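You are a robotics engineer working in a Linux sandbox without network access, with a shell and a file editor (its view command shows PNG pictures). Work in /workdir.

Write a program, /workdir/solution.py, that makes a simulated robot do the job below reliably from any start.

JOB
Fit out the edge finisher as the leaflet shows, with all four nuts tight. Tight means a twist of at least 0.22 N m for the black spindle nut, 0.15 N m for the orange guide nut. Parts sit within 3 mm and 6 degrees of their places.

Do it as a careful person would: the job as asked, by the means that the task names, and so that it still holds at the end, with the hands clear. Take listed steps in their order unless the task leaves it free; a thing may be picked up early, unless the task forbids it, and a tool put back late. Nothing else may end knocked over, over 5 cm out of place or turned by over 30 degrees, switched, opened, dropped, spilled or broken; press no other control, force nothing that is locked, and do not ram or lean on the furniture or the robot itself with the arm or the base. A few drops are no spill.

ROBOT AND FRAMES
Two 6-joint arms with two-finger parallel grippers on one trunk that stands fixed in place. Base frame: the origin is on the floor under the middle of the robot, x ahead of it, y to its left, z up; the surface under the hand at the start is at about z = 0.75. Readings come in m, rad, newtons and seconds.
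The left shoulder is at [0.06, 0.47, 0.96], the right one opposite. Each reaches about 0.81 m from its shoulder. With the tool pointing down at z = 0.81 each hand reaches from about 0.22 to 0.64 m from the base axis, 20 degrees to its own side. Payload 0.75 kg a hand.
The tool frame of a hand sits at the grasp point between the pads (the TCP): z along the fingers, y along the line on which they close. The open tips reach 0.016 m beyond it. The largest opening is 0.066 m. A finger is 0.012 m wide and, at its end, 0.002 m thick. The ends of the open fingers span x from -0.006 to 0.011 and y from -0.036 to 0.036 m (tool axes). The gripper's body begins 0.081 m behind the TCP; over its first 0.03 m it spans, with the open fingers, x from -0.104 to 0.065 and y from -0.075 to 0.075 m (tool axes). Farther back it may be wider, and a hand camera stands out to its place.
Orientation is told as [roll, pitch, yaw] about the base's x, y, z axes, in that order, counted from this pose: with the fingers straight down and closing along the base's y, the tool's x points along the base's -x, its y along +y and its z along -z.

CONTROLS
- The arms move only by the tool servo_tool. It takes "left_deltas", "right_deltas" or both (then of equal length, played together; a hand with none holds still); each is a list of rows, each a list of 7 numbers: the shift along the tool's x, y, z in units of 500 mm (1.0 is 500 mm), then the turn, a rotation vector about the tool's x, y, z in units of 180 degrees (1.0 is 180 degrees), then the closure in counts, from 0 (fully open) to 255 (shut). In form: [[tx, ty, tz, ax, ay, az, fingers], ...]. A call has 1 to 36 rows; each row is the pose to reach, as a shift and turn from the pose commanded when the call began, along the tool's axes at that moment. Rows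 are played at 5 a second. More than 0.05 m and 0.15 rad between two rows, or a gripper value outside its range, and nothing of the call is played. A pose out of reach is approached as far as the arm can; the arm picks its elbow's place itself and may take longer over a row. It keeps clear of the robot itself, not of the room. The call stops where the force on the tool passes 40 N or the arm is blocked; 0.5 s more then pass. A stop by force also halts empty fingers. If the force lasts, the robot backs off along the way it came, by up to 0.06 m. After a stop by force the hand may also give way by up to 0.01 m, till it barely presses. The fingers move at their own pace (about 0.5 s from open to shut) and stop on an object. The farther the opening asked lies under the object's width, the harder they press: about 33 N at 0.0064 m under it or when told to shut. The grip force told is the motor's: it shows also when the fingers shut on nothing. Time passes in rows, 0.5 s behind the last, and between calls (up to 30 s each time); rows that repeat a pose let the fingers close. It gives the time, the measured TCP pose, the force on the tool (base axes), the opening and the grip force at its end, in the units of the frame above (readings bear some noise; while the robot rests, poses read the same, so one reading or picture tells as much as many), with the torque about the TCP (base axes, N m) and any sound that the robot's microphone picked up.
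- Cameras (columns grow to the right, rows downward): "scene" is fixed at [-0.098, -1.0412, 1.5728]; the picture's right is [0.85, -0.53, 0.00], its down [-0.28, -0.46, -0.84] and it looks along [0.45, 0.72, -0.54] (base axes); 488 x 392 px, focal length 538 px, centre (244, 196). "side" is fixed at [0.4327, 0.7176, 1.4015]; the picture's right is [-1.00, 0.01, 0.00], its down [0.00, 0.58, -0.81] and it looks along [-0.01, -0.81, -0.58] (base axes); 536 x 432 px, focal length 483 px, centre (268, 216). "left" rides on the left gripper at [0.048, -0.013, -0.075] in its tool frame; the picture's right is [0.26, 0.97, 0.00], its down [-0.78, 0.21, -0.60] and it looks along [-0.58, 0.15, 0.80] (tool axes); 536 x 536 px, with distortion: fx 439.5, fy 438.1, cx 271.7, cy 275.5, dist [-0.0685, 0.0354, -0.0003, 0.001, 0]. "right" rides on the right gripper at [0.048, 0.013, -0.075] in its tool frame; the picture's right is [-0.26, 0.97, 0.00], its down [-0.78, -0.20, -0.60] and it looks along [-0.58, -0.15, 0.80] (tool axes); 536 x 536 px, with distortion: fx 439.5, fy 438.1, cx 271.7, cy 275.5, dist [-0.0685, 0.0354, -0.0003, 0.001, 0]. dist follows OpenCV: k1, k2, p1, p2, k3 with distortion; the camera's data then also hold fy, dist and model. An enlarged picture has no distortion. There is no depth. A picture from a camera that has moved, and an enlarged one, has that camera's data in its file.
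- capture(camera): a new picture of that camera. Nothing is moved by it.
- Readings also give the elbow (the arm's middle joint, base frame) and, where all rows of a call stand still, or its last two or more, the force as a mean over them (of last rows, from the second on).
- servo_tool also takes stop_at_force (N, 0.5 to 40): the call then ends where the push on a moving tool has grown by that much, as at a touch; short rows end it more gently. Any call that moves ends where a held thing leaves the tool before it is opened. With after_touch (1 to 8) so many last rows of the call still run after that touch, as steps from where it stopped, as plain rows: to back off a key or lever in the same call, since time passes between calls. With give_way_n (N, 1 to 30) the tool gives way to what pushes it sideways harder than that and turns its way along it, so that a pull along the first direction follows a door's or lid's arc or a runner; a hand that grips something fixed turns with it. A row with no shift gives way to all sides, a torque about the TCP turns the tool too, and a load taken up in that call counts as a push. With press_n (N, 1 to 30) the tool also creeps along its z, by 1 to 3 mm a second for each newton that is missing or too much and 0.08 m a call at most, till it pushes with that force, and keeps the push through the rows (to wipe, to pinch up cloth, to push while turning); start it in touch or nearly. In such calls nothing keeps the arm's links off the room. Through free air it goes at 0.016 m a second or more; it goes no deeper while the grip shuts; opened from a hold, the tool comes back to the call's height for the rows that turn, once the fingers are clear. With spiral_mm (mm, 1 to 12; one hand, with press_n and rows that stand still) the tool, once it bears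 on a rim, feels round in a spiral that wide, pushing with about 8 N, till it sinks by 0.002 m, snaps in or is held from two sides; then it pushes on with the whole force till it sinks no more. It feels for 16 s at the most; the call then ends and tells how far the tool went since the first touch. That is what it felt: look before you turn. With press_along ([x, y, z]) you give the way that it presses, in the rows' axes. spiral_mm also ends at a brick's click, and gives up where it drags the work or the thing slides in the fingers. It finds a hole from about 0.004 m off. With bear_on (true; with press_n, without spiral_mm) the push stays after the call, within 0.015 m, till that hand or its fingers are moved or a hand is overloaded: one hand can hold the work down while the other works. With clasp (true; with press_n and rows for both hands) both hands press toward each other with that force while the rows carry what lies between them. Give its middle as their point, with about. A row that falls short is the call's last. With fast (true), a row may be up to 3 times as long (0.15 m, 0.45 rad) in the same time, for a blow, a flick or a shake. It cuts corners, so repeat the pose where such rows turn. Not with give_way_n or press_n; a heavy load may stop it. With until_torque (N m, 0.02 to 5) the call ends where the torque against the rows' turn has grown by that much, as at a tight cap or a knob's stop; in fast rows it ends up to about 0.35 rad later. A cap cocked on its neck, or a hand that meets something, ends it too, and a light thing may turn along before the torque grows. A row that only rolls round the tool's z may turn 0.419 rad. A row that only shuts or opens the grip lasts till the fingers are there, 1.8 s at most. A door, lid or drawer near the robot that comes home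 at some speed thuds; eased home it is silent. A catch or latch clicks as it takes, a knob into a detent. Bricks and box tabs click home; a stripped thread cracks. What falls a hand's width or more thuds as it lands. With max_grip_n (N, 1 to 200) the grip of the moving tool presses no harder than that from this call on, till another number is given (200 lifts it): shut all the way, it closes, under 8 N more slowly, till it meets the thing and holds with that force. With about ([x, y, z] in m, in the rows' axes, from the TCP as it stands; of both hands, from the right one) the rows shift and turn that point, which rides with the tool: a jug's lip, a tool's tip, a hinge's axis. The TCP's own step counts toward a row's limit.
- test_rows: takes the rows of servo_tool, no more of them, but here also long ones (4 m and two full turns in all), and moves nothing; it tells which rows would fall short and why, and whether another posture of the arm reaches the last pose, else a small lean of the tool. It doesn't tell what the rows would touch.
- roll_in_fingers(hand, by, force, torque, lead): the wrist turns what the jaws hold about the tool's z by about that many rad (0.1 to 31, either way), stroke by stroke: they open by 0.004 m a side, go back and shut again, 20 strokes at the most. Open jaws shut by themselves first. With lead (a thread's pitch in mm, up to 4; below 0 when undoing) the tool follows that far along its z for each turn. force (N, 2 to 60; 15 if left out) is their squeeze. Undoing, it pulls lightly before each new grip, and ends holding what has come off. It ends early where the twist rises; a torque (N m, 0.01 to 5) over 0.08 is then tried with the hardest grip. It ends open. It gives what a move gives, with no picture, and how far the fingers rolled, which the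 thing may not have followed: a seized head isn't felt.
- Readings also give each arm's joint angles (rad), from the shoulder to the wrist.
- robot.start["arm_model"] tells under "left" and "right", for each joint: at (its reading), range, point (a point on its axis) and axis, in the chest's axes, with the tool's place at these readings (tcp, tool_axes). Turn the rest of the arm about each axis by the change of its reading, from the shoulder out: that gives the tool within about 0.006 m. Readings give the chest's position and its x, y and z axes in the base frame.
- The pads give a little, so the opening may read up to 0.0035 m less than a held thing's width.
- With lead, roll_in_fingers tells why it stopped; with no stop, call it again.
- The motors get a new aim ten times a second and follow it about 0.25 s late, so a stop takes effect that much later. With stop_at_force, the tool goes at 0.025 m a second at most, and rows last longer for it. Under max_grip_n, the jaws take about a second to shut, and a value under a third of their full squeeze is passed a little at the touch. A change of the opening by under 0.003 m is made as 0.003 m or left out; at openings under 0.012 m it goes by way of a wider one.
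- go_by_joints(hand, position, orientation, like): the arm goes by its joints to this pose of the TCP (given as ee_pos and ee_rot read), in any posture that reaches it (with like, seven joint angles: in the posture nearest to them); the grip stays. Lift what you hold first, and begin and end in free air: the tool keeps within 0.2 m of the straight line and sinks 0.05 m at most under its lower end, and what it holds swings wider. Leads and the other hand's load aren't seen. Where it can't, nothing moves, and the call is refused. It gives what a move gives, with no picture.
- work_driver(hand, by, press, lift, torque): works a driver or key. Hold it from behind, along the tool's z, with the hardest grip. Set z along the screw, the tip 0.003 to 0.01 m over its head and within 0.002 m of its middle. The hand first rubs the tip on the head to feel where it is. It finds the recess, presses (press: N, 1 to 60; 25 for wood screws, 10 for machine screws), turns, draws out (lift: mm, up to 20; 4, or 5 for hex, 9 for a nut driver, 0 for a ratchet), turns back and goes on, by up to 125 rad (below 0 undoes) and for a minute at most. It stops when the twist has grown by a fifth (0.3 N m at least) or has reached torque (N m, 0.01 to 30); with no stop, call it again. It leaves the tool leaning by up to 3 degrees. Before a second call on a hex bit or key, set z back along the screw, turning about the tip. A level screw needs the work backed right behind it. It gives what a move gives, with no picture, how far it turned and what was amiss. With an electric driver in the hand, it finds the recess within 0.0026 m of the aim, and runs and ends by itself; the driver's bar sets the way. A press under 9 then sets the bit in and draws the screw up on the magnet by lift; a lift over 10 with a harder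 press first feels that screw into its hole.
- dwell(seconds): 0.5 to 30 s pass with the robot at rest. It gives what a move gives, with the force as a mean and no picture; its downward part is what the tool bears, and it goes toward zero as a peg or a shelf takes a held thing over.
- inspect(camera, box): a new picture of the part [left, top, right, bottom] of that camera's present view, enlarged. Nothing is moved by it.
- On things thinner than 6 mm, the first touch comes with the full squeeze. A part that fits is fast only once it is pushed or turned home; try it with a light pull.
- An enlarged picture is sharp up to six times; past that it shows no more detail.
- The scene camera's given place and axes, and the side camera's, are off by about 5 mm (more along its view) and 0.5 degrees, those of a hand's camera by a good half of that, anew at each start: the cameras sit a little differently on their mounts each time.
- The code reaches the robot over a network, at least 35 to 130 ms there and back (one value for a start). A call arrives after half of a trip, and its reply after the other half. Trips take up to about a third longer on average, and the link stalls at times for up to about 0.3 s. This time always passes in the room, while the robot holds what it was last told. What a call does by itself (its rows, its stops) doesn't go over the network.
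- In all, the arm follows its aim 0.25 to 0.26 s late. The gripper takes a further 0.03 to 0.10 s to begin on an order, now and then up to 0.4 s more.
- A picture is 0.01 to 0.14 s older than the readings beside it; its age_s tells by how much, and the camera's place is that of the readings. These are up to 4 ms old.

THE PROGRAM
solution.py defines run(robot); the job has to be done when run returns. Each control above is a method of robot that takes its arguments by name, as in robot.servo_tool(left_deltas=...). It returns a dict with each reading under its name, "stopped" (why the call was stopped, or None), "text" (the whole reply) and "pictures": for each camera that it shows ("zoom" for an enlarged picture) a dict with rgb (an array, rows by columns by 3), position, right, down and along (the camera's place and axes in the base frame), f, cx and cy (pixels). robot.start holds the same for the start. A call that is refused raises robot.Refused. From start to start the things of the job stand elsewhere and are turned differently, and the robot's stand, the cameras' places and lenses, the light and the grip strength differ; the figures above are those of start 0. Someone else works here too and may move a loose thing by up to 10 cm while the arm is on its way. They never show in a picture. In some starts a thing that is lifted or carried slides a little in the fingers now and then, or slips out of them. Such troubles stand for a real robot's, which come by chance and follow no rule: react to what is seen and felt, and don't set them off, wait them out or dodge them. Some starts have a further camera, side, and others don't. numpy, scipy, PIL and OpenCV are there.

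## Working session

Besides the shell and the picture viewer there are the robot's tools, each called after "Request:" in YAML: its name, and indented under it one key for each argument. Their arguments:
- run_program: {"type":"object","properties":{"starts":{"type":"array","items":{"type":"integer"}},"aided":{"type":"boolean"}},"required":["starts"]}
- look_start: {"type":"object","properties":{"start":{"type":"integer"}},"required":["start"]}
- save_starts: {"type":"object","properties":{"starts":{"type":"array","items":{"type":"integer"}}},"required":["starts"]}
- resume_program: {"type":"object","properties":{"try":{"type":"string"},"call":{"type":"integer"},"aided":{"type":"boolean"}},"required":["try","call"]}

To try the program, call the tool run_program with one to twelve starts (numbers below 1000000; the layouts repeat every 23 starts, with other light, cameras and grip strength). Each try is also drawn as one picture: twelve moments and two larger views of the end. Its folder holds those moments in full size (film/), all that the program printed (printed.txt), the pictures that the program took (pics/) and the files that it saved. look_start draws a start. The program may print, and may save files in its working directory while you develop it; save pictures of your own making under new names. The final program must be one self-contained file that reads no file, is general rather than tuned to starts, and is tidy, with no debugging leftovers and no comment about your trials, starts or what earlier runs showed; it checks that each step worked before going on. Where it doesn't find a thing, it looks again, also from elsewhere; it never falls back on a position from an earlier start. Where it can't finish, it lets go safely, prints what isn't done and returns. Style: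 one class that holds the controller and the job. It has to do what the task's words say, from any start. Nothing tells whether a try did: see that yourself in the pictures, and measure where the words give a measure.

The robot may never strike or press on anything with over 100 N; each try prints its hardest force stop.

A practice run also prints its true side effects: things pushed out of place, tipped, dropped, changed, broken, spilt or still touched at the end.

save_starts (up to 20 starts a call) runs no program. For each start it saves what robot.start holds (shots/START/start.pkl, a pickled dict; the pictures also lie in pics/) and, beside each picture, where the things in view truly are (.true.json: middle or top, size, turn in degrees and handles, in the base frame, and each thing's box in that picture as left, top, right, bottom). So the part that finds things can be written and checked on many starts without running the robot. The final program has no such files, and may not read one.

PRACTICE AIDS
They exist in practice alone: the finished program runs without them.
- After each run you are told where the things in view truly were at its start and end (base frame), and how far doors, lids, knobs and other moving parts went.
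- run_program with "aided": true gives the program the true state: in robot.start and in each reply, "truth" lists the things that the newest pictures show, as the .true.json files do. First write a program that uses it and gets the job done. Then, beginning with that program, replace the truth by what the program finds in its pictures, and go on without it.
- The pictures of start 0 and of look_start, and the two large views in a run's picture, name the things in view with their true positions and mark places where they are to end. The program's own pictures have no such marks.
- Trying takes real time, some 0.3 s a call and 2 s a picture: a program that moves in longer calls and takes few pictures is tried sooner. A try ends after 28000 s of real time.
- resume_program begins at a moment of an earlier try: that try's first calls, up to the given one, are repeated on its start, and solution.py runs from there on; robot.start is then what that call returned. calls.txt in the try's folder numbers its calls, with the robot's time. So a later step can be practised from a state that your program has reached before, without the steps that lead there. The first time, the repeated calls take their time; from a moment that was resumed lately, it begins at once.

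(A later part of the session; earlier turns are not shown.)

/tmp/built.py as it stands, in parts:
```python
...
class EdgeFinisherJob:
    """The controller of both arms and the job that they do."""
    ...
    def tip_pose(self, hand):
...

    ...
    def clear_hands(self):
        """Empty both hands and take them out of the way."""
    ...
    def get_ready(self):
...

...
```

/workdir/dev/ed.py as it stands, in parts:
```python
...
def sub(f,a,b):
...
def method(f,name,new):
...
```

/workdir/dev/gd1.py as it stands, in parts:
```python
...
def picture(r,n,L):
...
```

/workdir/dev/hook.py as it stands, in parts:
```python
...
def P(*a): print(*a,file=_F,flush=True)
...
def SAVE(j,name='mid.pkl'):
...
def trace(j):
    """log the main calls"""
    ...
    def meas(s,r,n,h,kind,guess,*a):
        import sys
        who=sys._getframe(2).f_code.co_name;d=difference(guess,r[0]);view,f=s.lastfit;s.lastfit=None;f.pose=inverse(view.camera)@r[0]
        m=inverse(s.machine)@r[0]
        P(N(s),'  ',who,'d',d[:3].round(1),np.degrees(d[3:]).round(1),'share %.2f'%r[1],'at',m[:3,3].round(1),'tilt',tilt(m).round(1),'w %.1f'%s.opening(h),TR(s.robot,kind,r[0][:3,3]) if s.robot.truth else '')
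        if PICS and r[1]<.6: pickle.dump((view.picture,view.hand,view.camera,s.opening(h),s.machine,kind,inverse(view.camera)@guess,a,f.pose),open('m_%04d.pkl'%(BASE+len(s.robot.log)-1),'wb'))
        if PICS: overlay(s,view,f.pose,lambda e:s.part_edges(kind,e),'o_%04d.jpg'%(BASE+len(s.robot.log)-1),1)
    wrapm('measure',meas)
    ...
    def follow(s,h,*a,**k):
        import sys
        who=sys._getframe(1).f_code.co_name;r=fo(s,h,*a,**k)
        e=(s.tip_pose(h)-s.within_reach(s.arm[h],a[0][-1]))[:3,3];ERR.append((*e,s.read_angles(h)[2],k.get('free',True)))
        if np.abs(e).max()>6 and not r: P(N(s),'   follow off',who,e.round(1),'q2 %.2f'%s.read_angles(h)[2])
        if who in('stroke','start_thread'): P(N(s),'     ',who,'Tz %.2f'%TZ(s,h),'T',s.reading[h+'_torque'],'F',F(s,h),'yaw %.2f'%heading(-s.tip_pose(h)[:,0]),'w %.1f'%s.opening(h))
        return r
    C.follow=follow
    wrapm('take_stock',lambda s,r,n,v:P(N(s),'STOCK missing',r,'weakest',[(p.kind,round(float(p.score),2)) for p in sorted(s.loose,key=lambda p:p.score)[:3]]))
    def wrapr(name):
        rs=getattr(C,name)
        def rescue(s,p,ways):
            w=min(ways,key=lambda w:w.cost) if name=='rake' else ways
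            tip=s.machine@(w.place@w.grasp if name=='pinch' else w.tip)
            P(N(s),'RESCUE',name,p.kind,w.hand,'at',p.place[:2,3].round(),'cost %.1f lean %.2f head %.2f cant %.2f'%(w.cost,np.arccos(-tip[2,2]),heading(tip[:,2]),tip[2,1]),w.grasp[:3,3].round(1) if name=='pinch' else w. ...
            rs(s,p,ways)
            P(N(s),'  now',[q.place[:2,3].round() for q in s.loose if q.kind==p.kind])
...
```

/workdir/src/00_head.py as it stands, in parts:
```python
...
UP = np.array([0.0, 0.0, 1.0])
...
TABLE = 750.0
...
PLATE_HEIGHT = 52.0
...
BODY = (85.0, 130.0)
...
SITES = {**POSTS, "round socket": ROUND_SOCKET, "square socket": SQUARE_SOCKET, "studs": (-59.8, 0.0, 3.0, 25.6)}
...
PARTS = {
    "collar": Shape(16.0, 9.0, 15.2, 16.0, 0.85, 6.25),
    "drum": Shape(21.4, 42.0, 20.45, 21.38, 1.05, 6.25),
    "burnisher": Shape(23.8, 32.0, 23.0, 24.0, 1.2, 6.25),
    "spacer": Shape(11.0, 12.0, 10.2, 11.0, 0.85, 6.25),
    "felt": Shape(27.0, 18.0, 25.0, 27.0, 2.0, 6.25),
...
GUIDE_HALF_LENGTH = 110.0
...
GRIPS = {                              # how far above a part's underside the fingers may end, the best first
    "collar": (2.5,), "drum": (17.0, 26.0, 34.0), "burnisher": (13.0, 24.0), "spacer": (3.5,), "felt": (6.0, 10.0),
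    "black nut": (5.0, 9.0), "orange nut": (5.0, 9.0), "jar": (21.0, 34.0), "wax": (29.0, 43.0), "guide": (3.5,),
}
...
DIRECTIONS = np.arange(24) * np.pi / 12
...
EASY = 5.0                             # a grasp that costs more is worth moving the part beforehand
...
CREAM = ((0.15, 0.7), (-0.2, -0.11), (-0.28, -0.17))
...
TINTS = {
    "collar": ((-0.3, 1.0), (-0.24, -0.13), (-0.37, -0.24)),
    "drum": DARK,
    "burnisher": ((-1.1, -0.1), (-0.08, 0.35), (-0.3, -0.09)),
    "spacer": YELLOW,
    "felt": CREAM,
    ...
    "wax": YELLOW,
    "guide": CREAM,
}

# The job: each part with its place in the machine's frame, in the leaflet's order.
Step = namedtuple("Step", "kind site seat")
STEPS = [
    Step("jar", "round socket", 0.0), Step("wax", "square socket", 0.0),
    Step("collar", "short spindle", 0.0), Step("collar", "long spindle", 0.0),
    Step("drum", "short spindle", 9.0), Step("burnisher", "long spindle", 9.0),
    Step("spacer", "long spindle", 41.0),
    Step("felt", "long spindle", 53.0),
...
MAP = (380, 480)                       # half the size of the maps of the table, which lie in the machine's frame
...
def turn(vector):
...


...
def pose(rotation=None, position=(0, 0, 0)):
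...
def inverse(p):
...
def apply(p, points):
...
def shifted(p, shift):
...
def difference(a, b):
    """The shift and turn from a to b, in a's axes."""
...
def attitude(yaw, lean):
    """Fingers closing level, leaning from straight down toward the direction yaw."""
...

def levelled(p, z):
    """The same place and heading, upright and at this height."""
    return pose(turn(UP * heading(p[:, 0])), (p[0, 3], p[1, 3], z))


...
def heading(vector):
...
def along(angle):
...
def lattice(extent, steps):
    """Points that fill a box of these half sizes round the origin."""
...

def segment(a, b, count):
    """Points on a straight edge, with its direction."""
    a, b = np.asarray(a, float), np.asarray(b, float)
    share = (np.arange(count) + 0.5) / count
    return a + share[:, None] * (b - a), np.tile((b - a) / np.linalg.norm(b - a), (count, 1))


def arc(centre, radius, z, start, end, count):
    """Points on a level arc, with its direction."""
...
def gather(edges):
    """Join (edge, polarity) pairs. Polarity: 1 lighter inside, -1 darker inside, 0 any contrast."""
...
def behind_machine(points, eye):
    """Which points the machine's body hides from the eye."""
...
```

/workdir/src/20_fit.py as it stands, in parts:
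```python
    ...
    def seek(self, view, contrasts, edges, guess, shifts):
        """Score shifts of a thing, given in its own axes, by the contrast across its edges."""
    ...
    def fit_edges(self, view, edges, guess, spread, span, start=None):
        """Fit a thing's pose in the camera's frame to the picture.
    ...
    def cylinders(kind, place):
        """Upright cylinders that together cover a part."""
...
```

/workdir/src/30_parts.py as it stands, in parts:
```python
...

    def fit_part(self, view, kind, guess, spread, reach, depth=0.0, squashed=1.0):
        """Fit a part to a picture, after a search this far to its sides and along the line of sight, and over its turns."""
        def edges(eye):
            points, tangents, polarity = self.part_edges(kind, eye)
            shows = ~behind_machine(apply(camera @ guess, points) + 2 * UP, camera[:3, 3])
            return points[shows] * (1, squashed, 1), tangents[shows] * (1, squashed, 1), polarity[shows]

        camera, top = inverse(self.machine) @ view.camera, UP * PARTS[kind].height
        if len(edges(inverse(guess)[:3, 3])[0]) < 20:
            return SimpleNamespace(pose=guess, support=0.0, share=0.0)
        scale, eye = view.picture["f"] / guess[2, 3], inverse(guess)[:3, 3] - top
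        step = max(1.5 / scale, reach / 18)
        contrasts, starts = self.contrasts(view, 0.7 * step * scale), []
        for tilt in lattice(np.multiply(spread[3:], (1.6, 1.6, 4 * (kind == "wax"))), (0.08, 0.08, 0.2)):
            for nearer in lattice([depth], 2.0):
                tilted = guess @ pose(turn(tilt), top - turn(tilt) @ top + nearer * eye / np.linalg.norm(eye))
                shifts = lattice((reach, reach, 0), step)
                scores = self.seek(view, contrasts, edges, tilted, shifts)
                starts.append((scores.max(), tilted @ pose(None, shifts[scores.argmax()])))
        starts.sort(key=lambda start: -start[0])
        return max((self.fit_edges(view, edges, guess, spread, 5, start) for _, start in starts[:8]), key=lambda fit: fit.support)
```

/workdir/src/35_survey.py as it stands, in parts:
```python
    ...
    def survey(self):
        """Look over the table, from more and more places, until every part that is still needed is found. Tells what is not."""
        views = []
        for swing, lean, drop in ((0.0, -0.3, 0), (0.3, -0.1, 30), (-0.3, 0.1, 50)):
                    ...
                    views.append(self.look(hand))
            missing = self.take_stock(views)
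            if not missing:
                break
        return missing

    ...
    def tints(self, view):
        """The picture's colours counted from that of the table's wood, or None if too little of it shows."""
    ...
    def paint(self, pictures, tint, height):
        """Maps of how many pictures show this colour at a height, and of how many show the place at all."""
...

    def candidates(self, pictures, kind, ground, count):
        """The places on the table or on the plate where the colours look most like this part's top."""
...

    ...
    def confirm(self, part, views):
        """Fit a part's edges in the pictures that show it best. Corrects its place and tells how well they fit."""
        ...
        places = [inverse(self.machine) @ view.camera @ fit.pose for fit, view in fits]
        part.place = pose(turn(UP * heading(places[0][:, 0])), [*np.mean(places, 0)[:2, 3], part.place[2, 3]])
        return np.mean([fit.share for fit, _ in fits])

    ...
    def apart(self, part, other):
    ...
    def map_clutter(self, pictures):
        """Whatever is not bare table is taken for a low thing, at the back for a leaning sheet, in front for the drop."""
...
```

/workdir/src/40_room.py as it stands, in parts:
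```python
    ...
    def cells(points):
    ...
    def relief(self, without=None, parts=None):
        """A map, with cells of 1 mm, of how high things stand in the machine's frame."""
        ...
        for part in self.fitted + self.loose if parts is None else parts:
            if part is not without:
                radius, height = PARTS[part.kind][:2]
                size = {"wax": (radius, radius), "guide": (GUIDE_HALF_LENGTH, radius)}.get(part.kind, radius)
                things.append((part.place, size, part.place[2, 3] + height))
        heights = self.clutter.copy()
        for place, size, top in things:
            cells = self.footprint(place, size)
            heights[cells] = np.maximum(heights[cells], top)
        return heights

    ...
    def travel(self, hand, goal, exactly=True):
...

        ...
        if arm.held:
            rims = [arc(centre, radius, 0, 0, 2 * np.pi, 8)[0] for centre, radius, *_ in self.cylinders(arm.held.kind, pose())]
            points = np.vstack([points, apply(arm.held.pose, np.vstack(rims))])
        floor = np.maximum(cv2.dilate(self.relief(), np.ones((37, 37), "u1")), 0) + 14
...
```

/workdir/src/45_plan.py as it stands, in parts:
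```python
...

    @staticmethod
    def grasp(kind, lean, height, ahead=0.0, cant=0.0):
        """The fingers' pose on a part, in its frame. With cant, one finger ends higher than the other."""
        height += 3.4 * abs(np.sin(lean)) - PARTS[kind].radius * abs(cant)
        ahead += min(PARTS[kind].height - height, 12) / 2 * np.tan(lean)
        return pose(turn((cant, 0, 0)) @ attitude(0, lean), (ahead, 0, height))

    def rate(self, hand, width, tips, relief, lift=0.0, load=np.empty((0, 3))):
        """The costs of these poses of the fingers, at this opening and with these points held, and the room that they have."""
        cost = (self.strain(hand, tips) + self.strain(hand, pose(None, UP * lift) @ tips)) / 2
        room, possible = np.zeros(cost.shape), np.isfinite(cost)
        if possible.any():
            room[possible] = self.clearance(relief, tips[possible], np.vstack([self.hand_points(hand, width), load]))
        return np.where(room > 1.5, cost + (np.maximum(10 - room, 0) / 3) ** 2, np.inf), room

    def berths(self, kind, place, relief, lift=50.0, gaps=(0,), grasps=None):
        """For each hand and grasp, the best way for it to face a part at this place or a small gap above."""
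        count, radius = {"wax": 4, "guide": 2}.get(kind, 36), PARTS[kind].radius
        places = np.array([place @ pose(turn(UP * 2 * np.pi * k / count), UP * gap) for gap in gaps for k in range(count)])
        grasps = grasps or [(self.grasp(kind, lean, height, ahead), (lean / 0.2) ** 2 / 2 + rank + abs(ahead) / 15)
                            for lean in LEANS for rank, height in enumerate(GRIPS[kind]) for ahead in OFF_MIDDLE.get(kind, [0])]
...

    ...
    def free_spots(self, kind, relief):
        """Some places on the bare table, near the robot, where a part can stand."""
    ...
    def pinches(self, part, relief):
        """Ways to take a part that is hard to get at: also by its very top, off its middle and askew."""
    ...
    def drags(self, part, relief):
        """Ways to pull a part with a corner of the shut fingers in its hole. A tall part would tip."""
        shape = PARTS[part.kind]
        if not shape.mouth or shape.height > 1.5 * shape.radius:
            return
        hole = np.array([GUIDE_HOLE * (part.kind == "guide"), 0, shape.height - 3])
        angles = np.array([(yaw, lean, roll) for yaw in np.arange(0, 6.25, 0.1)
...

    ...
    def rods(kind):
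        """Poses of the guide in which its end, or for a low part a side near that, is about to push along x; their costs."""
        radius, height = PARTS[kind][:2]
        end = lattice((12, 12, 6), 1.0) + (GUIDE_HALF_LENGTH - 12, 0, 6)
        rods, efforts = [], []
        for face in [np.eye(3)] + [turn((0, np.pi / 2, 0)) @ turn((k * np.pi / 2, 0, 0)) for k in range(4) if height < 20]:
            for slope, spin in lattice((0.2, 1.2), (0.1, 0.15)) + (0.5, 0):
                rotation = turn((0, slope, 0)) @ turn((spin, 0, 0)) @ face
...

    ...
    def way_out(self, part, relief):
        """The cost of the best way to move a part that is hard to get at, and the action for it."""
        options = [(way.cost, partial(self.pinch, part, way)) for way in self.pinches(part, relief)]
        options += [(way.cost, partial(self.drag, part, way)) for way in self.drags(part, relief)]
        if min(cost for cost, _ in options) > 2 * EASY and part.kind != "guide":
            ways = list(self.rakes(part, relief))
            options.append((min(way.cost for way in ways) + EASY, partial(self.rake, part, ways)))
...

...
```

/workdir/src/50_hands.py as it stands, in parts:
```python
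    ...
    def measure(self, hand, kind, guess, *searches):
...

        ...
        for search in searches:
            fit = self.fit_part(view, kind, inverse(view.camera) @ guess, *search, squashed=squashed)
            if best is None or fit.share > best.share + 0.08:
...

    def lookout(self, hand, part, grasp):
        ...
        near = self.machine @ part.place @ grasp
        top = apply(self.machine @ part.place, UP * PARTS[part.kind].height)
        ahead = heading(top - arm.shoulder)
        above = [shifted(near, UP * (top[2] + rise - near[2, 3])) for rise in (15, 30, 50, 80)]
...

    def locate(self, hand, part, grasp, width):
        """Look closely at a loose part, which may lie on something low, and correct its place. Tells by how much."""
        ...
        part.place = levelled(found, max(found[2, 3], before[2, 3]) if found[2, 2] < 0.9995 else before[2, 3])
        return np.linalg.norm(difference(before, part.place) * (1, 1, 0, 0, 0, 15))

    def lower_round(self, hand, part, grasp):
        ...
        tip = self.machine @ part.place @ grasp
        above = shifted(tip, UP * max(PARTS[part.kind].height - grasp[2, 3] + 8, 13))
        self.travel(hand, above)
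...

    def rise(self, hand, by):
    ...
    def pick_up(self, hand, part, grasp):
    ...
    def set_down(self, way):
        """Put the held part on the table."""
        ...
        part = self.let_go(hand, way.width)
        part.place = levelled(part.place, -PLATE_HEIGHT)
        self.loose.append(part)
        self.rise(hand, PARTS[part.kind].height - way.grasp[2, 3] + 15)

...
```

```bash
cd /workdir/dev; cat > e_tmp.py <<'E'
from ed import *
sub('00_head.py','''def levelled(p, z):
    """The same place and heading, upright and at this height."""
    return pose(turn(UP * heading(p[:, 0])), (p[0, 3], p[1, 3], z))
''','''def toppled(p):
    return p[2, 2] < 0.6


def levelled(p, z):
    """The same place and heading, at this height, quite upright or else quite flat."""
    axis = along(heading(p[:, 2])) if toppled(p) else UP
    side = np.cross(axis, p[:3, 0]) / np.linalg.norm(np.cross(axis, p[:3, 0]))
    return pose(np.column_stack([np.cross(side, axis), side, axis]), (p[0, 3], p[1, 3], z))


def summit(kind, p):
    """The point of a part's surface that lies above its middle."""
    radius, height = PARTS[kind][:2]
    return apply(p, UP * height / 2) + UP * (radius if toppled(p) else height / 2)
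''')
sub('00_head.py','''    "guide": CREAM,
}
''','''    "guide": CREAM,
}
SIDES = {                              # where a side differs from that: its colour, and from what height to what
    "drum": (((-1.3, -0.1), (0.1, 0.7), (-0.35, 0.0)), 0.0, 42.0),
    "jar": (TINTS["jar"], 30.0, 40.0),
}
''')
sub('20_fit.py','''        radius, height = PARTS[kind][:2]
        spots = np.linspace(-1, 1, 15)''','''        radius, height = PARTS[kind][:2]
        if toppled(place):
            top = summit(kind, place)
            return [(top[:2], np.hypot(radius, height / 2), top[2] - 2 * radius, top[2])]
        spots = np.linspace(-1, 1, 15)''')
sub('30_parts.py','''    def fit_part(''','''    @staticmethod
    def side_edges(kind, eye):
        """The same for a part that is seen from its side. It is taken for a prism."""
        shape, count = PARTS[kind], 4 if kind == "wax" else 36
        normals = [along(2 * np.pi * k / count) for k in range(count)]
        facing = [normal @ eye > shape.radius for normal in normals]
        ends = [z for z, beyond in ((0.0, eye[2] < 0), (shape.height, eye[2] > shape.height)) if beyond]
        edges = [arc((0, 0), shape.mouth, z, 0, 2 * np.pi, 12) for z in ends if shape.mouth]
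        for k, normal in enumerate(normals):
            a, b = ((shape.radius - 0.2) * (normal + side * np.tan(np.pi / count) * np.cross(UP, normal)) for side in (-1, 1))
            edges += [segment(a + UP * z, b + UP * z, 36 // count) for z in (0.0, shape.height) if facing[k] or z in ends]
            if facing[k] != facing[k - 1] or (facing[k] and kind == "wax"):
                edges.append(segment(a, a + UP * shape.height, int(shape.height / 2)))
        return gather([(edge, 0) for edge in edges])

    def fit_part(''')
method('30_parts.py','fit_part','''    def fit_part(self, view, kind, guess, spread, reach, depth=0.0, squashed=1.0):
        """Fit a part to a picture, after a search this far to its sides and along the line of sight, and over its turns."""
        def edges(eye):
            points, tangents, polarity = (self.side_edges if sidelong else self.part_edges)(kind, eye)
            shows = ~behind_machine(apply(place, points) + 2 * UP, camera[:3, 3])
            return points[shows] * (1, squashed, 1), tangents[shows] * (1, squashed, 1), polarity[shows]

        camera = inverse(self.machine) @ view.camera
        place, top = camera @ guess, UP * PARTS[kind].height
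        if toppled(place):
            top, spread = top / 2, [spread[2] + 0.5, *spread[:2], 0.04 * spread[0], spread[4], 0.001]
        scale, eye = view.picture["f"] / guess[2, 3], inverse(guess)[:3, 3] - top
        sidelong = kind != "guide" and (toppled(place) or eye[2] < 0.2 * np.linalg.norm(eye))
        if len(edges(eye + top)[0]) < 20:
            return SimpleNamespace(pose=guess, support=0.0, share=0.0)
        step = max(1.5 / scale, reach / 18)
        shifts = lattice((reach, reach, 0), step) @ place[:3, :3]
        contrasts, starts = self.contrasts(view, 0.7 * step * scale), []
        for tilt in lattice(np.multiply(spread[3:], (1.6, 1.6, 4 * (kind == "wax"))), (0.08, 0.08, 0.2)):
            for nearer in lattice([depth], 2.0):
                tilted = guess @ pose(turn(tilt), top - turn(tilt) @ top + nearer * eye / np.linalg.norm(eye))
                scores = self.seek(view, contrasts, edges, tilted, shifts)
                starts.append((scores.max(), tilted @ pose(None, shifts[scores.argmax()])))
        starts.sort(key=lambda start: -start[0])
        return max((self.fit_edges(view, edges, guess, spread, 5, start) for _, start in starts[:8]), key=lambda fit: fit.support)
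''')
# survey
sub('35_survey.py','''            missing = self.take_stock(views)
''','''            missing = self.take_stock(views, thorough=swing < 0)
''')
method('35_survey.py','stencil','''    @staticmethod
    def stencil(size, yaw=0.0, mouth=-1.0):
        """Masks of a ring of these radii, or of an oblong of these half sizes, and of a band round it."""
        count = round(np.linalg.norm(size) / 2 + 7)
        points = np.abs(lattice((2 * count, 2 * count, 0), 2) @ turn(UP * yaw))[:, :2]
        spot = np.linalg.norm(points, axis=1)
        margin = (points - size).max(1) if np.ndim(size) else spot - size
        masks = (margin < -0.5) & (spot > mouth + 0.5), (margin > 3) & (margin < 8)
        return [mask.reshape(2 * count + 1, -1).astype("f4") for mask in masks]

    def likeness(self, painted, stencil, ground):
        """A map of how much more of a colour lies inside a stencil than round it, where a part could be."""
        agreed, seen = painted[0] / np.maximum(painted[1], 1), np.minimum(painted[1], 1)
        inside, around = (cv2.filter2D(agreed, -1, mask) / np.maximum(cv2.filter2D(seen, -1, mask), 0.6 * mask.sum()) for mask in stencil)
        allowed = (np.abs(SPOTS) < BODY).all(2) == (ground == 0)
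        taken = [cylinder for part in self.loose for cylinder in self.cylinders(part.kind, part.place)]
        for centre, radius, *_ in taken + [((x, y), radius) for x, y, radius, _ in SITES.values()]:
            allowed &= np.linalg.norm(SPOTS - centre, axis=2) > radius + 5
        return (inside - around) * allowed
''')
method('35_survey.py','candidates','''    def standing(self, pictures, kind, ground, count):
        """The places on the table or on the plate where the colours look most like this part's top."""
        shape = PARTS[kind]
        painted = self.paint(pictures, TINTS[kind], ground + shape.height)
        yaws = np.radians({"guide": np.arange(0, 180, 4), "wax": np.arange(0, 90, 15)}.get(kind, [0]))
        size = {"guide": (GUIDE_HALF_LENGTH, shape.face), "wax": (shape.face, shape.face)}.get(kind, shape.face)
        mouth = shape.mouth if shape.mouth and kind != "guide" else -1
        scores = [self.likeness(painted, self.stencil(size, yaw, mouth), ground) for yaw in yaws]
        which, scores = np.argmax(scores, 0), np.max(scores, 0)
        for _ in range(count):
            at = np.unravel_index(scores.argmax(), scores.shape)
            yield scores[at], pose(turn(UP * yaws[which[at]]), (*SPOTS[at], ground))
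            scores[np.linalg.norm(SPOTS - SPOTS[at], axis=2) < 1.5 * shape.radius] = 0

    def lying(self, pictures, kind, ground):
        """For each heading, the place where the colours look most like the side of this part, toppled."""
        radius, height = PARTS[kind][:2]
        tint, low, high = SIDES.get(kind, (TINTS[kind], 0.0, height))
        painted = self.paint(pictures, tint, ground + radius)
        for yaw in DIRECTIONS[:24 if low else 12]:
            scores = self.likeness(painted, self.stencil(((high - low) / 2, radius), yaw), ground)
            at = np.unravel_index(scores.argmax(), scores.shape)
            middle = pose(turn(UP * yaw) @ turn((0, np.pi / 2, 0)), (*SPOTS[at], ground + radius))
            yield scores[at], middle @ pose(None, -UP * (low + high) / 2)
''')
sub('00_head.py','''def segment(a, b, count):''','''SPOTS = lattice(MAP, 2.0).reshape(MAP[0] + 1, MAP[1] + 1, 2)       # the cells of the coarser maps


def segment(a, b, count):''')
sub('35_survey.py','''        shape = PARTS[part.kind]
        spots = [centre for centre, *_ in self.cylinders(part.kind, part.place)]
        rim = np.vstack([arc(spot, 0.9 * shape.face, part.place[2, 3] + shape.height + 1.1, 0, 2 * np.pi, 12)[0] for spot in spots])
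''','''        rim = np.vstack([arc(centre, 0.9 * PARTS[part.kind].face, top + 1.1, 0, 2 * np.pi, 12)[0]
                         for centre, *_, top in self.cylinders(part.kind, part.place)])
''')
sub('35_survey.py','''        part.place = pose(turn(UP * heading(places[0][:, 0])), [*np.mean(places, 0)[:2, 3], part.place[2, 3]])
''','''        part.place = levelled(pose(places[0][:3, :3], np.mean(places, 0)[:3, 3]), part.place[2, 3])
''')
method('35_survey.py','take_stock','''    def take_stock(self, views, thorough):
        """Find the parts that are not yet fitted and map all else that stands about. Tells what is missing.

        A thorough search goes on to those that show less clearly or are toppled.
        """
        pictures = [(view, tints) for view in views if (tints := self.tints(view)) is not None]
        missing = [step.kind for step in STEPS[len(self.fitted):]]
        self.loose = []
        for ground, doubtful in ((-PLATE_HEIGHT, False), (0.0, False), (-PLATE_HEIGHT, True), (0.0, True))[:2 + 2 * thorough]:
            found = []
            for kind in sorted(set(missing)):
                candidates = [*self.standing(pictures, kind, ground, missing.count(kind) + 3)]
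                candidates += self.lying(pictures, kind, ground) if doubtful and kind != "guide" else []
                for likeness, place in candidates:
                    part = SimpleNamespace(kind=kind, place=place)
                    share = self.confirm(part, views) if likeness > 0.2 else 0
                    part.score = likeness + 2 * share if share > 0.4 else 0
                    found.append(part)
            for part in sorted(found, key=lambda part: -part.score):
                clear = part.score > (1.45 if doubtful else 1.85)
                if clear and part.kind in missing and all(self.apart(part, other) for other in self.loose):
                    self.loose.append(part)
                    missing.remove(part.kind)
        self.map_clutter(pictures)
        return missing
''')
sub('40_room.py','''            if part is not without:
                radius, height = PARTS[part.kind][:2]
                size = {"wax": (radius, radius), "guide": (GUIDE_HALF_LENGTH, radius)}.get(part.kind, radius)
                things.append((part.place, size, part.place[2, 3] + height))
''','''            if part is not without:
                radius, height = PARTS[part.kind][:2]
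                place, size = part.place, {"wax": (radius, radius), "guide": (GUIDE_HALF_LENGTH, radius)}.get(part.kind, radius)
                top = summit(part.kind, place)
                if toppled(place):
                    place, size = pose(turn(UP * heading(place[:, 2])), top), (height / 2, radius)
                things.append((place, size, top[2]))
''')
sub('40_room.py','''            rims = [arc(centre, radius, 0, 0, 2 * np.pi, 8)[0] for centre, radius, *_ in self.cylinders(arm.held.kind, pose())]
''','''            rims = [arc(centre, radius, z, 0, 2 * np.pi, 8)[0] for centre, radius, *ends in self.cylinders(arm.held.kind, pose()) for z in ends]
''')
sub('45_plan.py','''        count, radius = {"wax": 4, "guide": 2}.get(kind, 36), PARTS[kind].radius
''','''        count, radius = 2 if toppled(place) else {"wax": 4, "guide": 2}.get(kind, 36), PARTS[kind].radius
''')
sub('45_plan.py','''    @staticmethod
    def lowest_corner(''','''    def rightings(self, part, relief):
        """Ways to take a toppled part in a grasp in which it can also be stood on the table. Only the jar has a right way up."""
        kind = part.kind
        grasps = [(pose(attitude(0, side * lean), (3 * side, 0, height + 3.4 * np.sin(lean))), rank + lean)
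                  for side in (1, -1) for lean in np.arange(0.4, 1.25, 0.1) for rank, height in enumerate(GRIPS[kind])]
        stops = [[way.cost for way in self.berths(kind, spot, relief, grasps=grasps)] for spot in self.free_spots(kind, relief)]
        for place in (part.place, part.place @ pose(turn((np.pi, 0, 0)), UP * PARTS[kind].height))[:1 + (kind != "jar")]:
            for way, *costs in zip(self.berths(kind, place, relief, grasps=grasps), *stops):
                way.cost += min(costs, default=np.inf)
                yield way

    @staticmethod
    def lowest_corner(''')
sub('45_plan.py','''        options = [(way.cost, partial(self.pinch, part, way)) for way in self.pinches(part, relief)]
        options += [(way.cost, partial(self.drag, part, way)) for way in self.drags(part, relief)]
        if min(cost for cost, _ in options) > 2 * EASY and part.kind != "guide":
''','''        upright = not toppled(part.place)
        options = [(way.cost, partial(self.pinch, part, way)) for way in (self.pinches if upright else self.rightings)(part, relief)]
        options += [(way.cost, partial(self.drag, part, way)) for way in self.drags(part, relief)] if upright else []
        if min(cost for cost, _ in options) > 2 * EASY and upright and part.kind != "guide":
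''')
sub('50_hands.py','''        top = apply(self.machine @ part.place, UP * PARTS[part.kind].height)
''','''        top = summit(part.kind, self.machine @ part.place)
''')
sub('50_hands.py','''        return np.linalg.norm(difference(before, part.place) * (1, 1, 0, 0, 0, 15))''','''        return np.linalg.norm(difference(before, part.place) * (1, 1, 1, 15, 15, 15))''')
sub('50_hands.py','''        above = shifted(tip, UP * max(PARTS[part.kind].height - grasp[2, 3] + 8, 13))''','''        above = shifted(tip, UP * max(summit(part.kind, self.machine @ part.place)[2] - tip[2, 3] + 8, 13))''')
sub('50_hands.py','''        part.place = levelled(part.place, -PLATE_HEIGHT)
        self.loose.append(part)
        self.rise(hand, PARTS[part.kind].height - way.grasp[2, 3] + 15)''','''        part.place = levelled(part.place, PARTS[part.kind].radius * toppled(part.place) - PLATE_HEIGHT)
        self.loose.append(part)
        self.rise(hand, summit(part.kind, self.machine @ part.place)[2] - self.tip_pose(hand)[2, 3] + 15)''')
E
python3 e_tmp.py; sed -i "s/lambda s,r,n,v:P(N(s),'STOCK missing',r,/lambda s,r,n,v,**k:P(N(s),'STOCK missing',r,[(p.kind,summit(p.kind,p.place)[:2].round(),round(heading(p.place[:,2]),2)) for p in s.loose if toppled(p.place)],/; s/overlay(s,view,f.pose,lambda e:s.part_edges(kind,e)/overlay(s,view,f.pose,lambda e:(s.side_edges if toppled(m) else s.part_edges)(kind,e)/" hook.py
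cat > x18.py <<'E'
_print=print
def print(*a,**k): _print(*a,**(k or dict(file=_F,flush=True)))
def lay(j,kind,rng):
    part=[p for p in j.loose if p.kind==kind and not toppled(p.place)][0];r,H=PARTS[kind][:2];rel=j.relief(part)
    grasps=[(pose(attitude(0,s*L),(3*s,0,h+3.4*np.sin(L))),rank) for s in (1,-1) for L in np.arange(.5,1.1,.1) for rank,h in enumerate(GRIPS[kind])]
    S=j.berths(kind,part.place,rel,grasps=grasps)
    free=cv2.distanceTransform((j.relief()<=-PLATE_HEIGHT).astype('u1'),cv2.DIST_L2,5)
    for _ in range(300):
        c=apply(inverse(j.machine),(rng.uniform(280,600),rng.uniform(-330,330),TABLE+r))
        if free[j.cells(c)]<np.hypot(r,H/2)+15: continue
        y=rng.uniform(0,6.28);G=j.berths(kind,pose(turn(UP*y)@turn((0,np.pi/2,0)),c-along(y)*H/2),j.relief(),grasps=grasps)
        s,g=min(zip(S,G),key=lambda p:p[0].cost+p[1].cost)
        if s.cost+g.cost<8: break
    else: return P('cannot lay',kind)
    P('LAY',kind,s.hand,'lean %.1f'%np.arctan2(s.grasp[0,2],-s.grasp[2,2]),c.round(),'yaw %.2f'%y,s.cost,g.cost)
    part.place=s.place;j.locate(s.hand,part,s.grasp,s.width);j.pick_up(s.hand,part,s.grasp);j.set_down(g)
def experiment(j,rec):
    trace(j);j.get_ready();rng=np.random.default_rng(int(abs(j.machine[1,3])*1000))
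    for kind in KINDS:
        try: lay(j,kind,rng)
        except Setback as e: P('failed',kind,e);j.clear_hands()
    j.clear_hands();SAVE(j)
    ts=EdgeFinisherJob.take_stock
    def take_stock(s,views,thorough):
        if thorough: pickle.dump([SimpleNamespace(picture=v.picture,hand=v.hand,tool=v.tool,angles=v.angles,camera=v.camera,blocked=v.blocked) for v in views],open('views.pkl','wb'))
        return ts(s,views,thorough=thorough)
    EdgeFinisherJob.take_stock=take_stock
    j.survey();SAVE(j,'mid0.pkl');P([(t['name'],t['centre'],t['yaw'],t['tilt']) for t in rec.truth if t['tilt']>20])
KINDS=['wax','jar','drum','burnisher','black nut','orange nut','felt','spacer']
E
cd ..; dev/res.sh none x dev/x18.py
```

```text
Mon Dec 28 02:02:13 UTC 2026
```

Request:
run_program:
  starts: [0,4,7]
  aided: true

```text
start 0: the program ran to its end; ended at 740 s after 463 calls; force stops 0; side effects: none; picture: runs/056_start0/film.png
truly, at the start (base frame, m): steel collar middle [0.509, 0.185, 0.754], turned -93.0 degrees; sanding drum middle [0.276, 0.052, 0.771], turned 106.0 degrees; steel collar middle [0.579, -0.049, 0.756], turned 102.0 degrees; steel collar middle [0.371, -0.328, 0.754], turned -95.0 degrees; grooved burnisher middle [0.589, -0.168, 0.766], turned -120.0 degrees; brass spacer middle [0.285, -0.271, 0.756], turned 144.0 degrees; felt buff middle [0.444, -0.327, 0.759], turned -75.0 degrees; steel collar middle [0.526, -0.358, 0.754], turned -43.0 degrees; strap guide middle [0.269, -0.113, 0.756], turned -102.0 degrees; beeswax stick middle [0.569, -0.259, 0.777], turned -6.0 degrees; little gum jar middle [0.566, 0.211, 0.77], turned 136.0 degrees; black spindle nut middle [0.492, 0.259, 0.758], turned 11.0 degrees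; orange guide nut middle [0.283, 0.206, 0.758], turned -2.0 degrees; black spindle nut middle [0.34, -0.211, 0.758], turned -92.0 degrees; orange guide nut middle [0.583, -0.39, 0.758], turned -62.0 degrees; care tray middle [0.396, 0.4, 0.764], turned -90.0 degrees
truly, at the end (base frame, m): steel collar middle [0.509, 0.185, 0.754], turned -93.0 degrees; sanding drum middle [0.59, -0.239, 0.771], turned -26.0 degrees; steel collar middle [0.579, -0.049, 0.756], turned 102.0 degrees; steel collar middle [0.371, -0.328, 0.754], turned -95.0 degrees; grooved burnisher middle [0.573, -0.302, 0.774], turned -7.0 degrees; brass spacer middle [0.504, -0.256, 0.761], turned 165.0 degrees; felt buff middle [0.3, 0.101, 0.776], turned 9.0 degrees; steel collar middle [0.526, -0.358, 0.754], turned -43.0 degrees; strap guide middle [0.269, -0.113, 0.756], turned -102.0 degrees; beeswax stick middle [0.366, 0.188, 0.76], turned 164.0 degrees; little gum jar middle [0.51, 0.106, 0.767], turned -76.0 degrees; black spindle nut middle [0.492, 0.259, 0.758], turned 11.0 degrees; orange guide nut middle [0.283, 0.206, 0.758], turned -2.0 degrees; black spindle nut middle [0.34, -0.211, 0.758], turned -92.0 degrees; orange guide nut middle [0.396, -0.285, 0.762], turned -16.0 degrees; handle collar middle [0.6, -0.63, 0.754], turned -90.0 degrees

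start 4: the program ran to its end; ended at 576 s after 364 calls; force stops 0; side effects: none; picture: runs/056_start4/film.png
truly, at the start (base frame, m): steel collar middle [0.292, 0.232, 0.754], turned 123.0 degrees; sanding drum middle [0.537, 0.274, 0.771], turned -158.0 degrees; steel collar middle [0.222, 0.315, 0.754], turned -121.0 degrees; steel collar middle [0.339, -0.15, 0.754], turned -97.0 degrees; grooved burnisher middle [0.336, 0.019, 0.766], turned 171.0 degrees; brass spacer middle [0.415, -0.317, 0.756], turned -12.0 degrees; felt buff middle [0.698, -0.209, 0.759], turned -83.0 degrees; steel collar middle [0.494, -0.183, 0.754], turned -91.0 degrees; strap guide middle [0.256, -0.13, 0.756], turned 92.0 degrees; beeswax stick middle [0.617, -0.217, 0.777], turned -55.0 degrees; little gum jar middle [0.344, 0.161, 0.77], turned 165.0 degrees; black spindle nut middle [0.327, 0.358, 0.758], turned 0.0 degrees; orange guide nut middle [0.355, 0.227, 0.758], turned -11.0 degrees; black spindle nut middle [0.336, -0.271, 0.758], turned 46.0 degrees; orange guide nut middle [0.309, -0.072, 0.758], turned 13.0 degrees; leaflet middle [0.736, 0.085, 0.883], turned -89.0 degrees
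truly, at the end (base frame, m): steel collar middle [0.292, 0.232, 0.754], turned 123.0 degrees; sanding drum middle [0.424, 0.249, 0.771], turned -163.0 degrees; steel collar middle [0.222, 0.315, 0.754], turned -121.0 degrees; steel collar middle [0.339, -0.15, 0.754], turned -97.0 degrees; grooved burnisher middle [0.336, 0.019, 0.766], turned 171.0 degrees; brass spacer middle [0.591, -0.246, 0.761], turned 1.0 degrees; felt buff middle [0.386, -0.227, 0.776], turned -149.0 degrees; steel collar middle [0.494, -0.183, 0.754], turned -91.0 degrees; strap guide middle [0.256, -0.13, 0.756], turned 92.0 degrees; beeswax stick middle [0.617, -0.217, 0.777], turned -55.0 degrees; little gum jar middle [0.28, 0.187, 0.77], turned 162.0 degrees; black spindle nut middle [0.562, 0.285, 0.767], turned 129.0 degrees; orange guide nut middle [0.355, 0.227, 0.758], turned -11.0 degrees; black spindle nut middle [0.336, -0.271, 0.758], turned 46.0 degrees; orange guide nut middle [0.309, -0.072, 0.758], turned 13.0 degrees; handle collar middle [0.6, -0.53, 0.754], turned -90.0 degrees

start 7: the program ran to its end; ended at 601 s after 358 calls; force stops 0; side effects: none; picture: runs/056_start7/film.png
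truly, at the start (base frame, m): steel collar middle [0.279, 0.129, 0.754], turned -57.0 degrees; sanding drum middle [0.433, 0.325, 0.771], turned 91.0 degrees; steel collar middle [0.251, 0.297, 0.754], turned -71.0 degrees; steel collar middle [0.245, -0.04, 0.754], turned 104.0 degrees; grooved burnisher middle [0.581, -0.095, 0.766], turned -16.0 degrees; brass spacer middle [0.248, -0.133, 0.756], turned -9.0 degrees; felt buff middle [0.441, -0.155, 0.759], turned -147.0 degrees; steel collar middle [0.363, -0.231, 0.754], turned -84.0 degrees; strap guide middle [0.329, -0.044, 0.756], turned -93.0 degrees; beeswax stick middle [0.53, -0.167, 0.777], turned 6.0 degrees; little gum jar middle [0.548, 0.057, 0.77], turned 164.0 degrees; black spindle nut middle [0.307, 0.401, 0.758], turned -28.0 degrees; orange guide nut middle [0.324, 0.342, 0.758], turned -139.0 degrees; black spindle nut middle [0.575, -0.027, 0.758], turned -86.0 degrees; orange guide nut middle [0.507, -0.233, 0.758], turned -148.0 degrees; care tray middle [0.396, 0.55, 0.764], turned -90.0 degrees
truly, at the end (base frame, m): steel collar middle [0.279, 0.129, 0.754], turned -57.0 degrees; sanding drum middle [0.386, 0.257, 0.771], turned 158.0 degrees; steel collar middle [0.251, 0.297, 0.754], turned -71.0 degrees; steel collar middle [0.245, -0.04, 0.754], turned 104.0 degrees; grooved burnisher middle [0.577, -0.225, 0.774], turned 35.0 degrees; brass spacer middle [0.499, 0.268, 0.761], turned 136.0 degrees; felt buff middle [0.441, -0.155, 0.759], turned -147.0 degrees; steel collar middle [0.363, -0.231, 0.754], turned -84.0 degrees; strap guide middle [0.329, -0.044, 0.756], turned -93.0 degrees; beeswax stick middle [0.53, -0.167, 0.777], turned 6.0 degrees; little gum jar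 middle [0.548, 0.057, 0.77], turned 164.0 degrees; black spindle nut middle [0.307, 0.401, 0.758], turned -28.0 degrees; orange guide nut middle [0.324, 0.342, 0.758], turned -139.0 degrees; black spindle nut middle [0.575, -0.027, 0.758], turned -86.0 degrees; orange guide nut middle [0.422, -0.255, 0.763], turned 53.0 degrees; handle collar middle [0.6, -0.48, 0.754], turned -90.0 degrees
```

```bash
cd /workdir; ls runs | tail -5; for d in runs/056_start*; do echo == $d; ls $d | head -30; grep -E "LAY|STOCK|Trace|Error" $d/o.txt | cut -c1-220 | head -50; done
```

```text
055_start67
055_start68
056_start0
056_start4
056_start7
== runs/056_start0
calls.txt
film
film.png
log.pkl
m_0167.pkl
mid.pkl
mid0.pkl
o.txt
o_0122.jpg
o_0131.jpg
o_0137.jpg
o_0152.jpg
o_0161.jpg
o_0167.jpg
o_0184.jpg
o_0192.jpg
o_0198.jpg
o_0219.jpg
o_0226.jpg
o_0232.jpg
o_0249.jpg
o_0259.jpg
o_0265.jpg
o_0277.jpg
o_0285.jpg
o_0291.jpg
o_0302.jpg
o_0312.jpg
o_0317.jpg
pics
#117 STOCK missing [] [] weakest [('felt', 2.52), ('jar', 2.54), ('burnisher', 2.54)]
LAY wax right lean -0.8 [-80. 279. -42.] yaw 4.44 1.114125672824053 1.0612740310981028
LAY jar left lean 1.1 [ 59. 205. -36.] yaw 3.39 2.5600971887792294 1.0921563767805518
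LAY drum right lean -0.7 [ 141. -151.  -31.] yaw 4.38 1.9343799092892218 2.7585773885840696
LAY burnisher right lean -0.6 [ 123. -214.  -28.] yaw 4.61 2.0870377060084264 3.652305438882183
LAY orange nut right lean 1.0 [ -57. -192.  -40.] yaw 4.45 2.2838022634119146 1.7214904734973486
LAY felt right lean 0.9 [-145.  191.  -25.] yaw 4.86 2.3128679045571783 4.378223034307007
LAY spacer right lean -0.7 [  56. -167.  -41.] yaw 4.45 0.06947389048014993 4.076373120684036
#375 STOCK missing ['jar', 'wax', 'drum', 'burnisher', 'spacer', 'felt'] [] weakest [('orange nut', 1.94), ('collar', 2.58), ('orange nut', 2.59)]
#419 STOCK missing ['jar', 'wax', 'drum', 'burnisher', 'spacer', 'felt'] [] weakest [('orange nut', 1.88), ('collar', 2.52), ('orange nut', 2.61)]
#463 STOCK missing ['drum'] [('wax', array([-78., 279.]), 1.29), ('jar', array([ 65., 196.]), -2.89), ('felt', array([ 375., -245.]), 1.48), ('burnisher', array([ 41., 406.]), 1.54)] weakest [('spacer', 1.55), ('burnishe
== runs/056_start4
calls.txt
film
film.png
log.pkl
m_0116.pkl
mid.pkl
mid0.pkl
o.txt
o_0116.jpg
o_0122.jpg
o_0133.jpg
o_0138.jpg
o_0150.jpg
o_0161.jpg
o_0166.jpg
o_0179.jpg
o_0187.jpg
o_0192.jpg
o_0206.jpg
o_0215.jpg
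o_0220.jpg
pics
printed.txt
solution.py
state.pkl
views.pkl
#111 STOCK missing [] [] weakest [('burnisher', 2.19), ('felt', 2.43), ('wax', 2.51)]
LAY jar left lean -0.8 [ 27. 272. -35.] yaw 3.62 2.2153302498047944 3.242528399337181
LAY drum left lean 1.0 [-21. 239. -30.] yaw 1.86 2.1160607576894366 1.7640794753742188
LAY black nut left lean -0.7 [119. 278. -35.] yaw 3.90 0.0002245892926322249 2.422481967318432
LAY felt right lean -0.7 [ -60. -236.  -25.] yaw 5.27 2.9244814278944804 3.3917824622820785
LAY spacer right lean -0.7 [ 144. -260.  -41.] yaw 4.72 0.01285600528477804 1.9513748160640745
#276 STOCK missing ['drum', 'spacer', 'felt', 'black nut'] [] weakest [('burnisher', 2.19), ('jar', 2.38), ('wax', 2.48)]
#320 STOCK missing ['drum', 'spacer', 'felt', 'black nut'] [] weakest [('burnisher', 2.16), ('jar', 2.44), ('wax', 2.48)]
#364 STOCK missing ['drum', 'black nut'] [('spacer', array([ 146., -256.]), 1.6), ('felt', array([ -60., -238.]), 2.18)] weakest [('felt', 1.8), ('burnisher', 2.2), ('spacer', 2.23)]
== runs/056_start7
calls.txt
film
film.png
log.pkl
m_0185.pkl
mid.pkl
mid0.pkl
o.txt
o_0116.jpg
o_0125.jpg
o_0130.jpg
o_0142.jpg
o_0149.jpg
o_0154.jpg
o_0172.jpg
o_0179.jpg
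o_0185.jpg
o_0204.jpg
o_0211.jpg
o_0217.jpg
pics
printed.txt
solution.py
state.pkl
views.pkl
#111 STOCK missing [] [] weakest [('orange nut', 2.24), ('black nut', 2.41), ('burnisher', 2.43)]
LAY drum left lean 0.9 [-57. 193. -31.] yaw 1.18 2.420220199770281 0.5416742258209327
LAY burnisher right lean -0.7 [ 127. -287.  -28.] yaw 2.19 2.4713094502422983 2.7659681064305497
LAY orange nut right lean -0.7 [ -27. -318.  -39.] yaw 2.41 0.8410305936450468 2.838797541992552
LAY spacer left lean 0.8 [ 51. 209. -41.] yaw 0.79 1.4265887084018725 0.3233715856450772
#270 STOCK missing ['drum', 'burnisher', 'spacer'] [] weakest [('orange nut', 1.98), ('black nut', 2.39), ('orange nut', 2.46)]
#314 STOCK missing ['drum', 'burnisher', 'spacer'] [] weakest [('orange nut', 1.9), ('black nut', 2.38), ('orange nut', 2.45)]
#358 STOCK missing ['drum'] [('orange nut', array([ -23., -315.]), 2.47), ('spacer', array([ 51., 209.]), 0.81), ('burnisher', array([ 40., 403.]), 1.54)] weakest [('burnisher', 1.52), ('spacer', 1.96), ('orange nut', 2.
```

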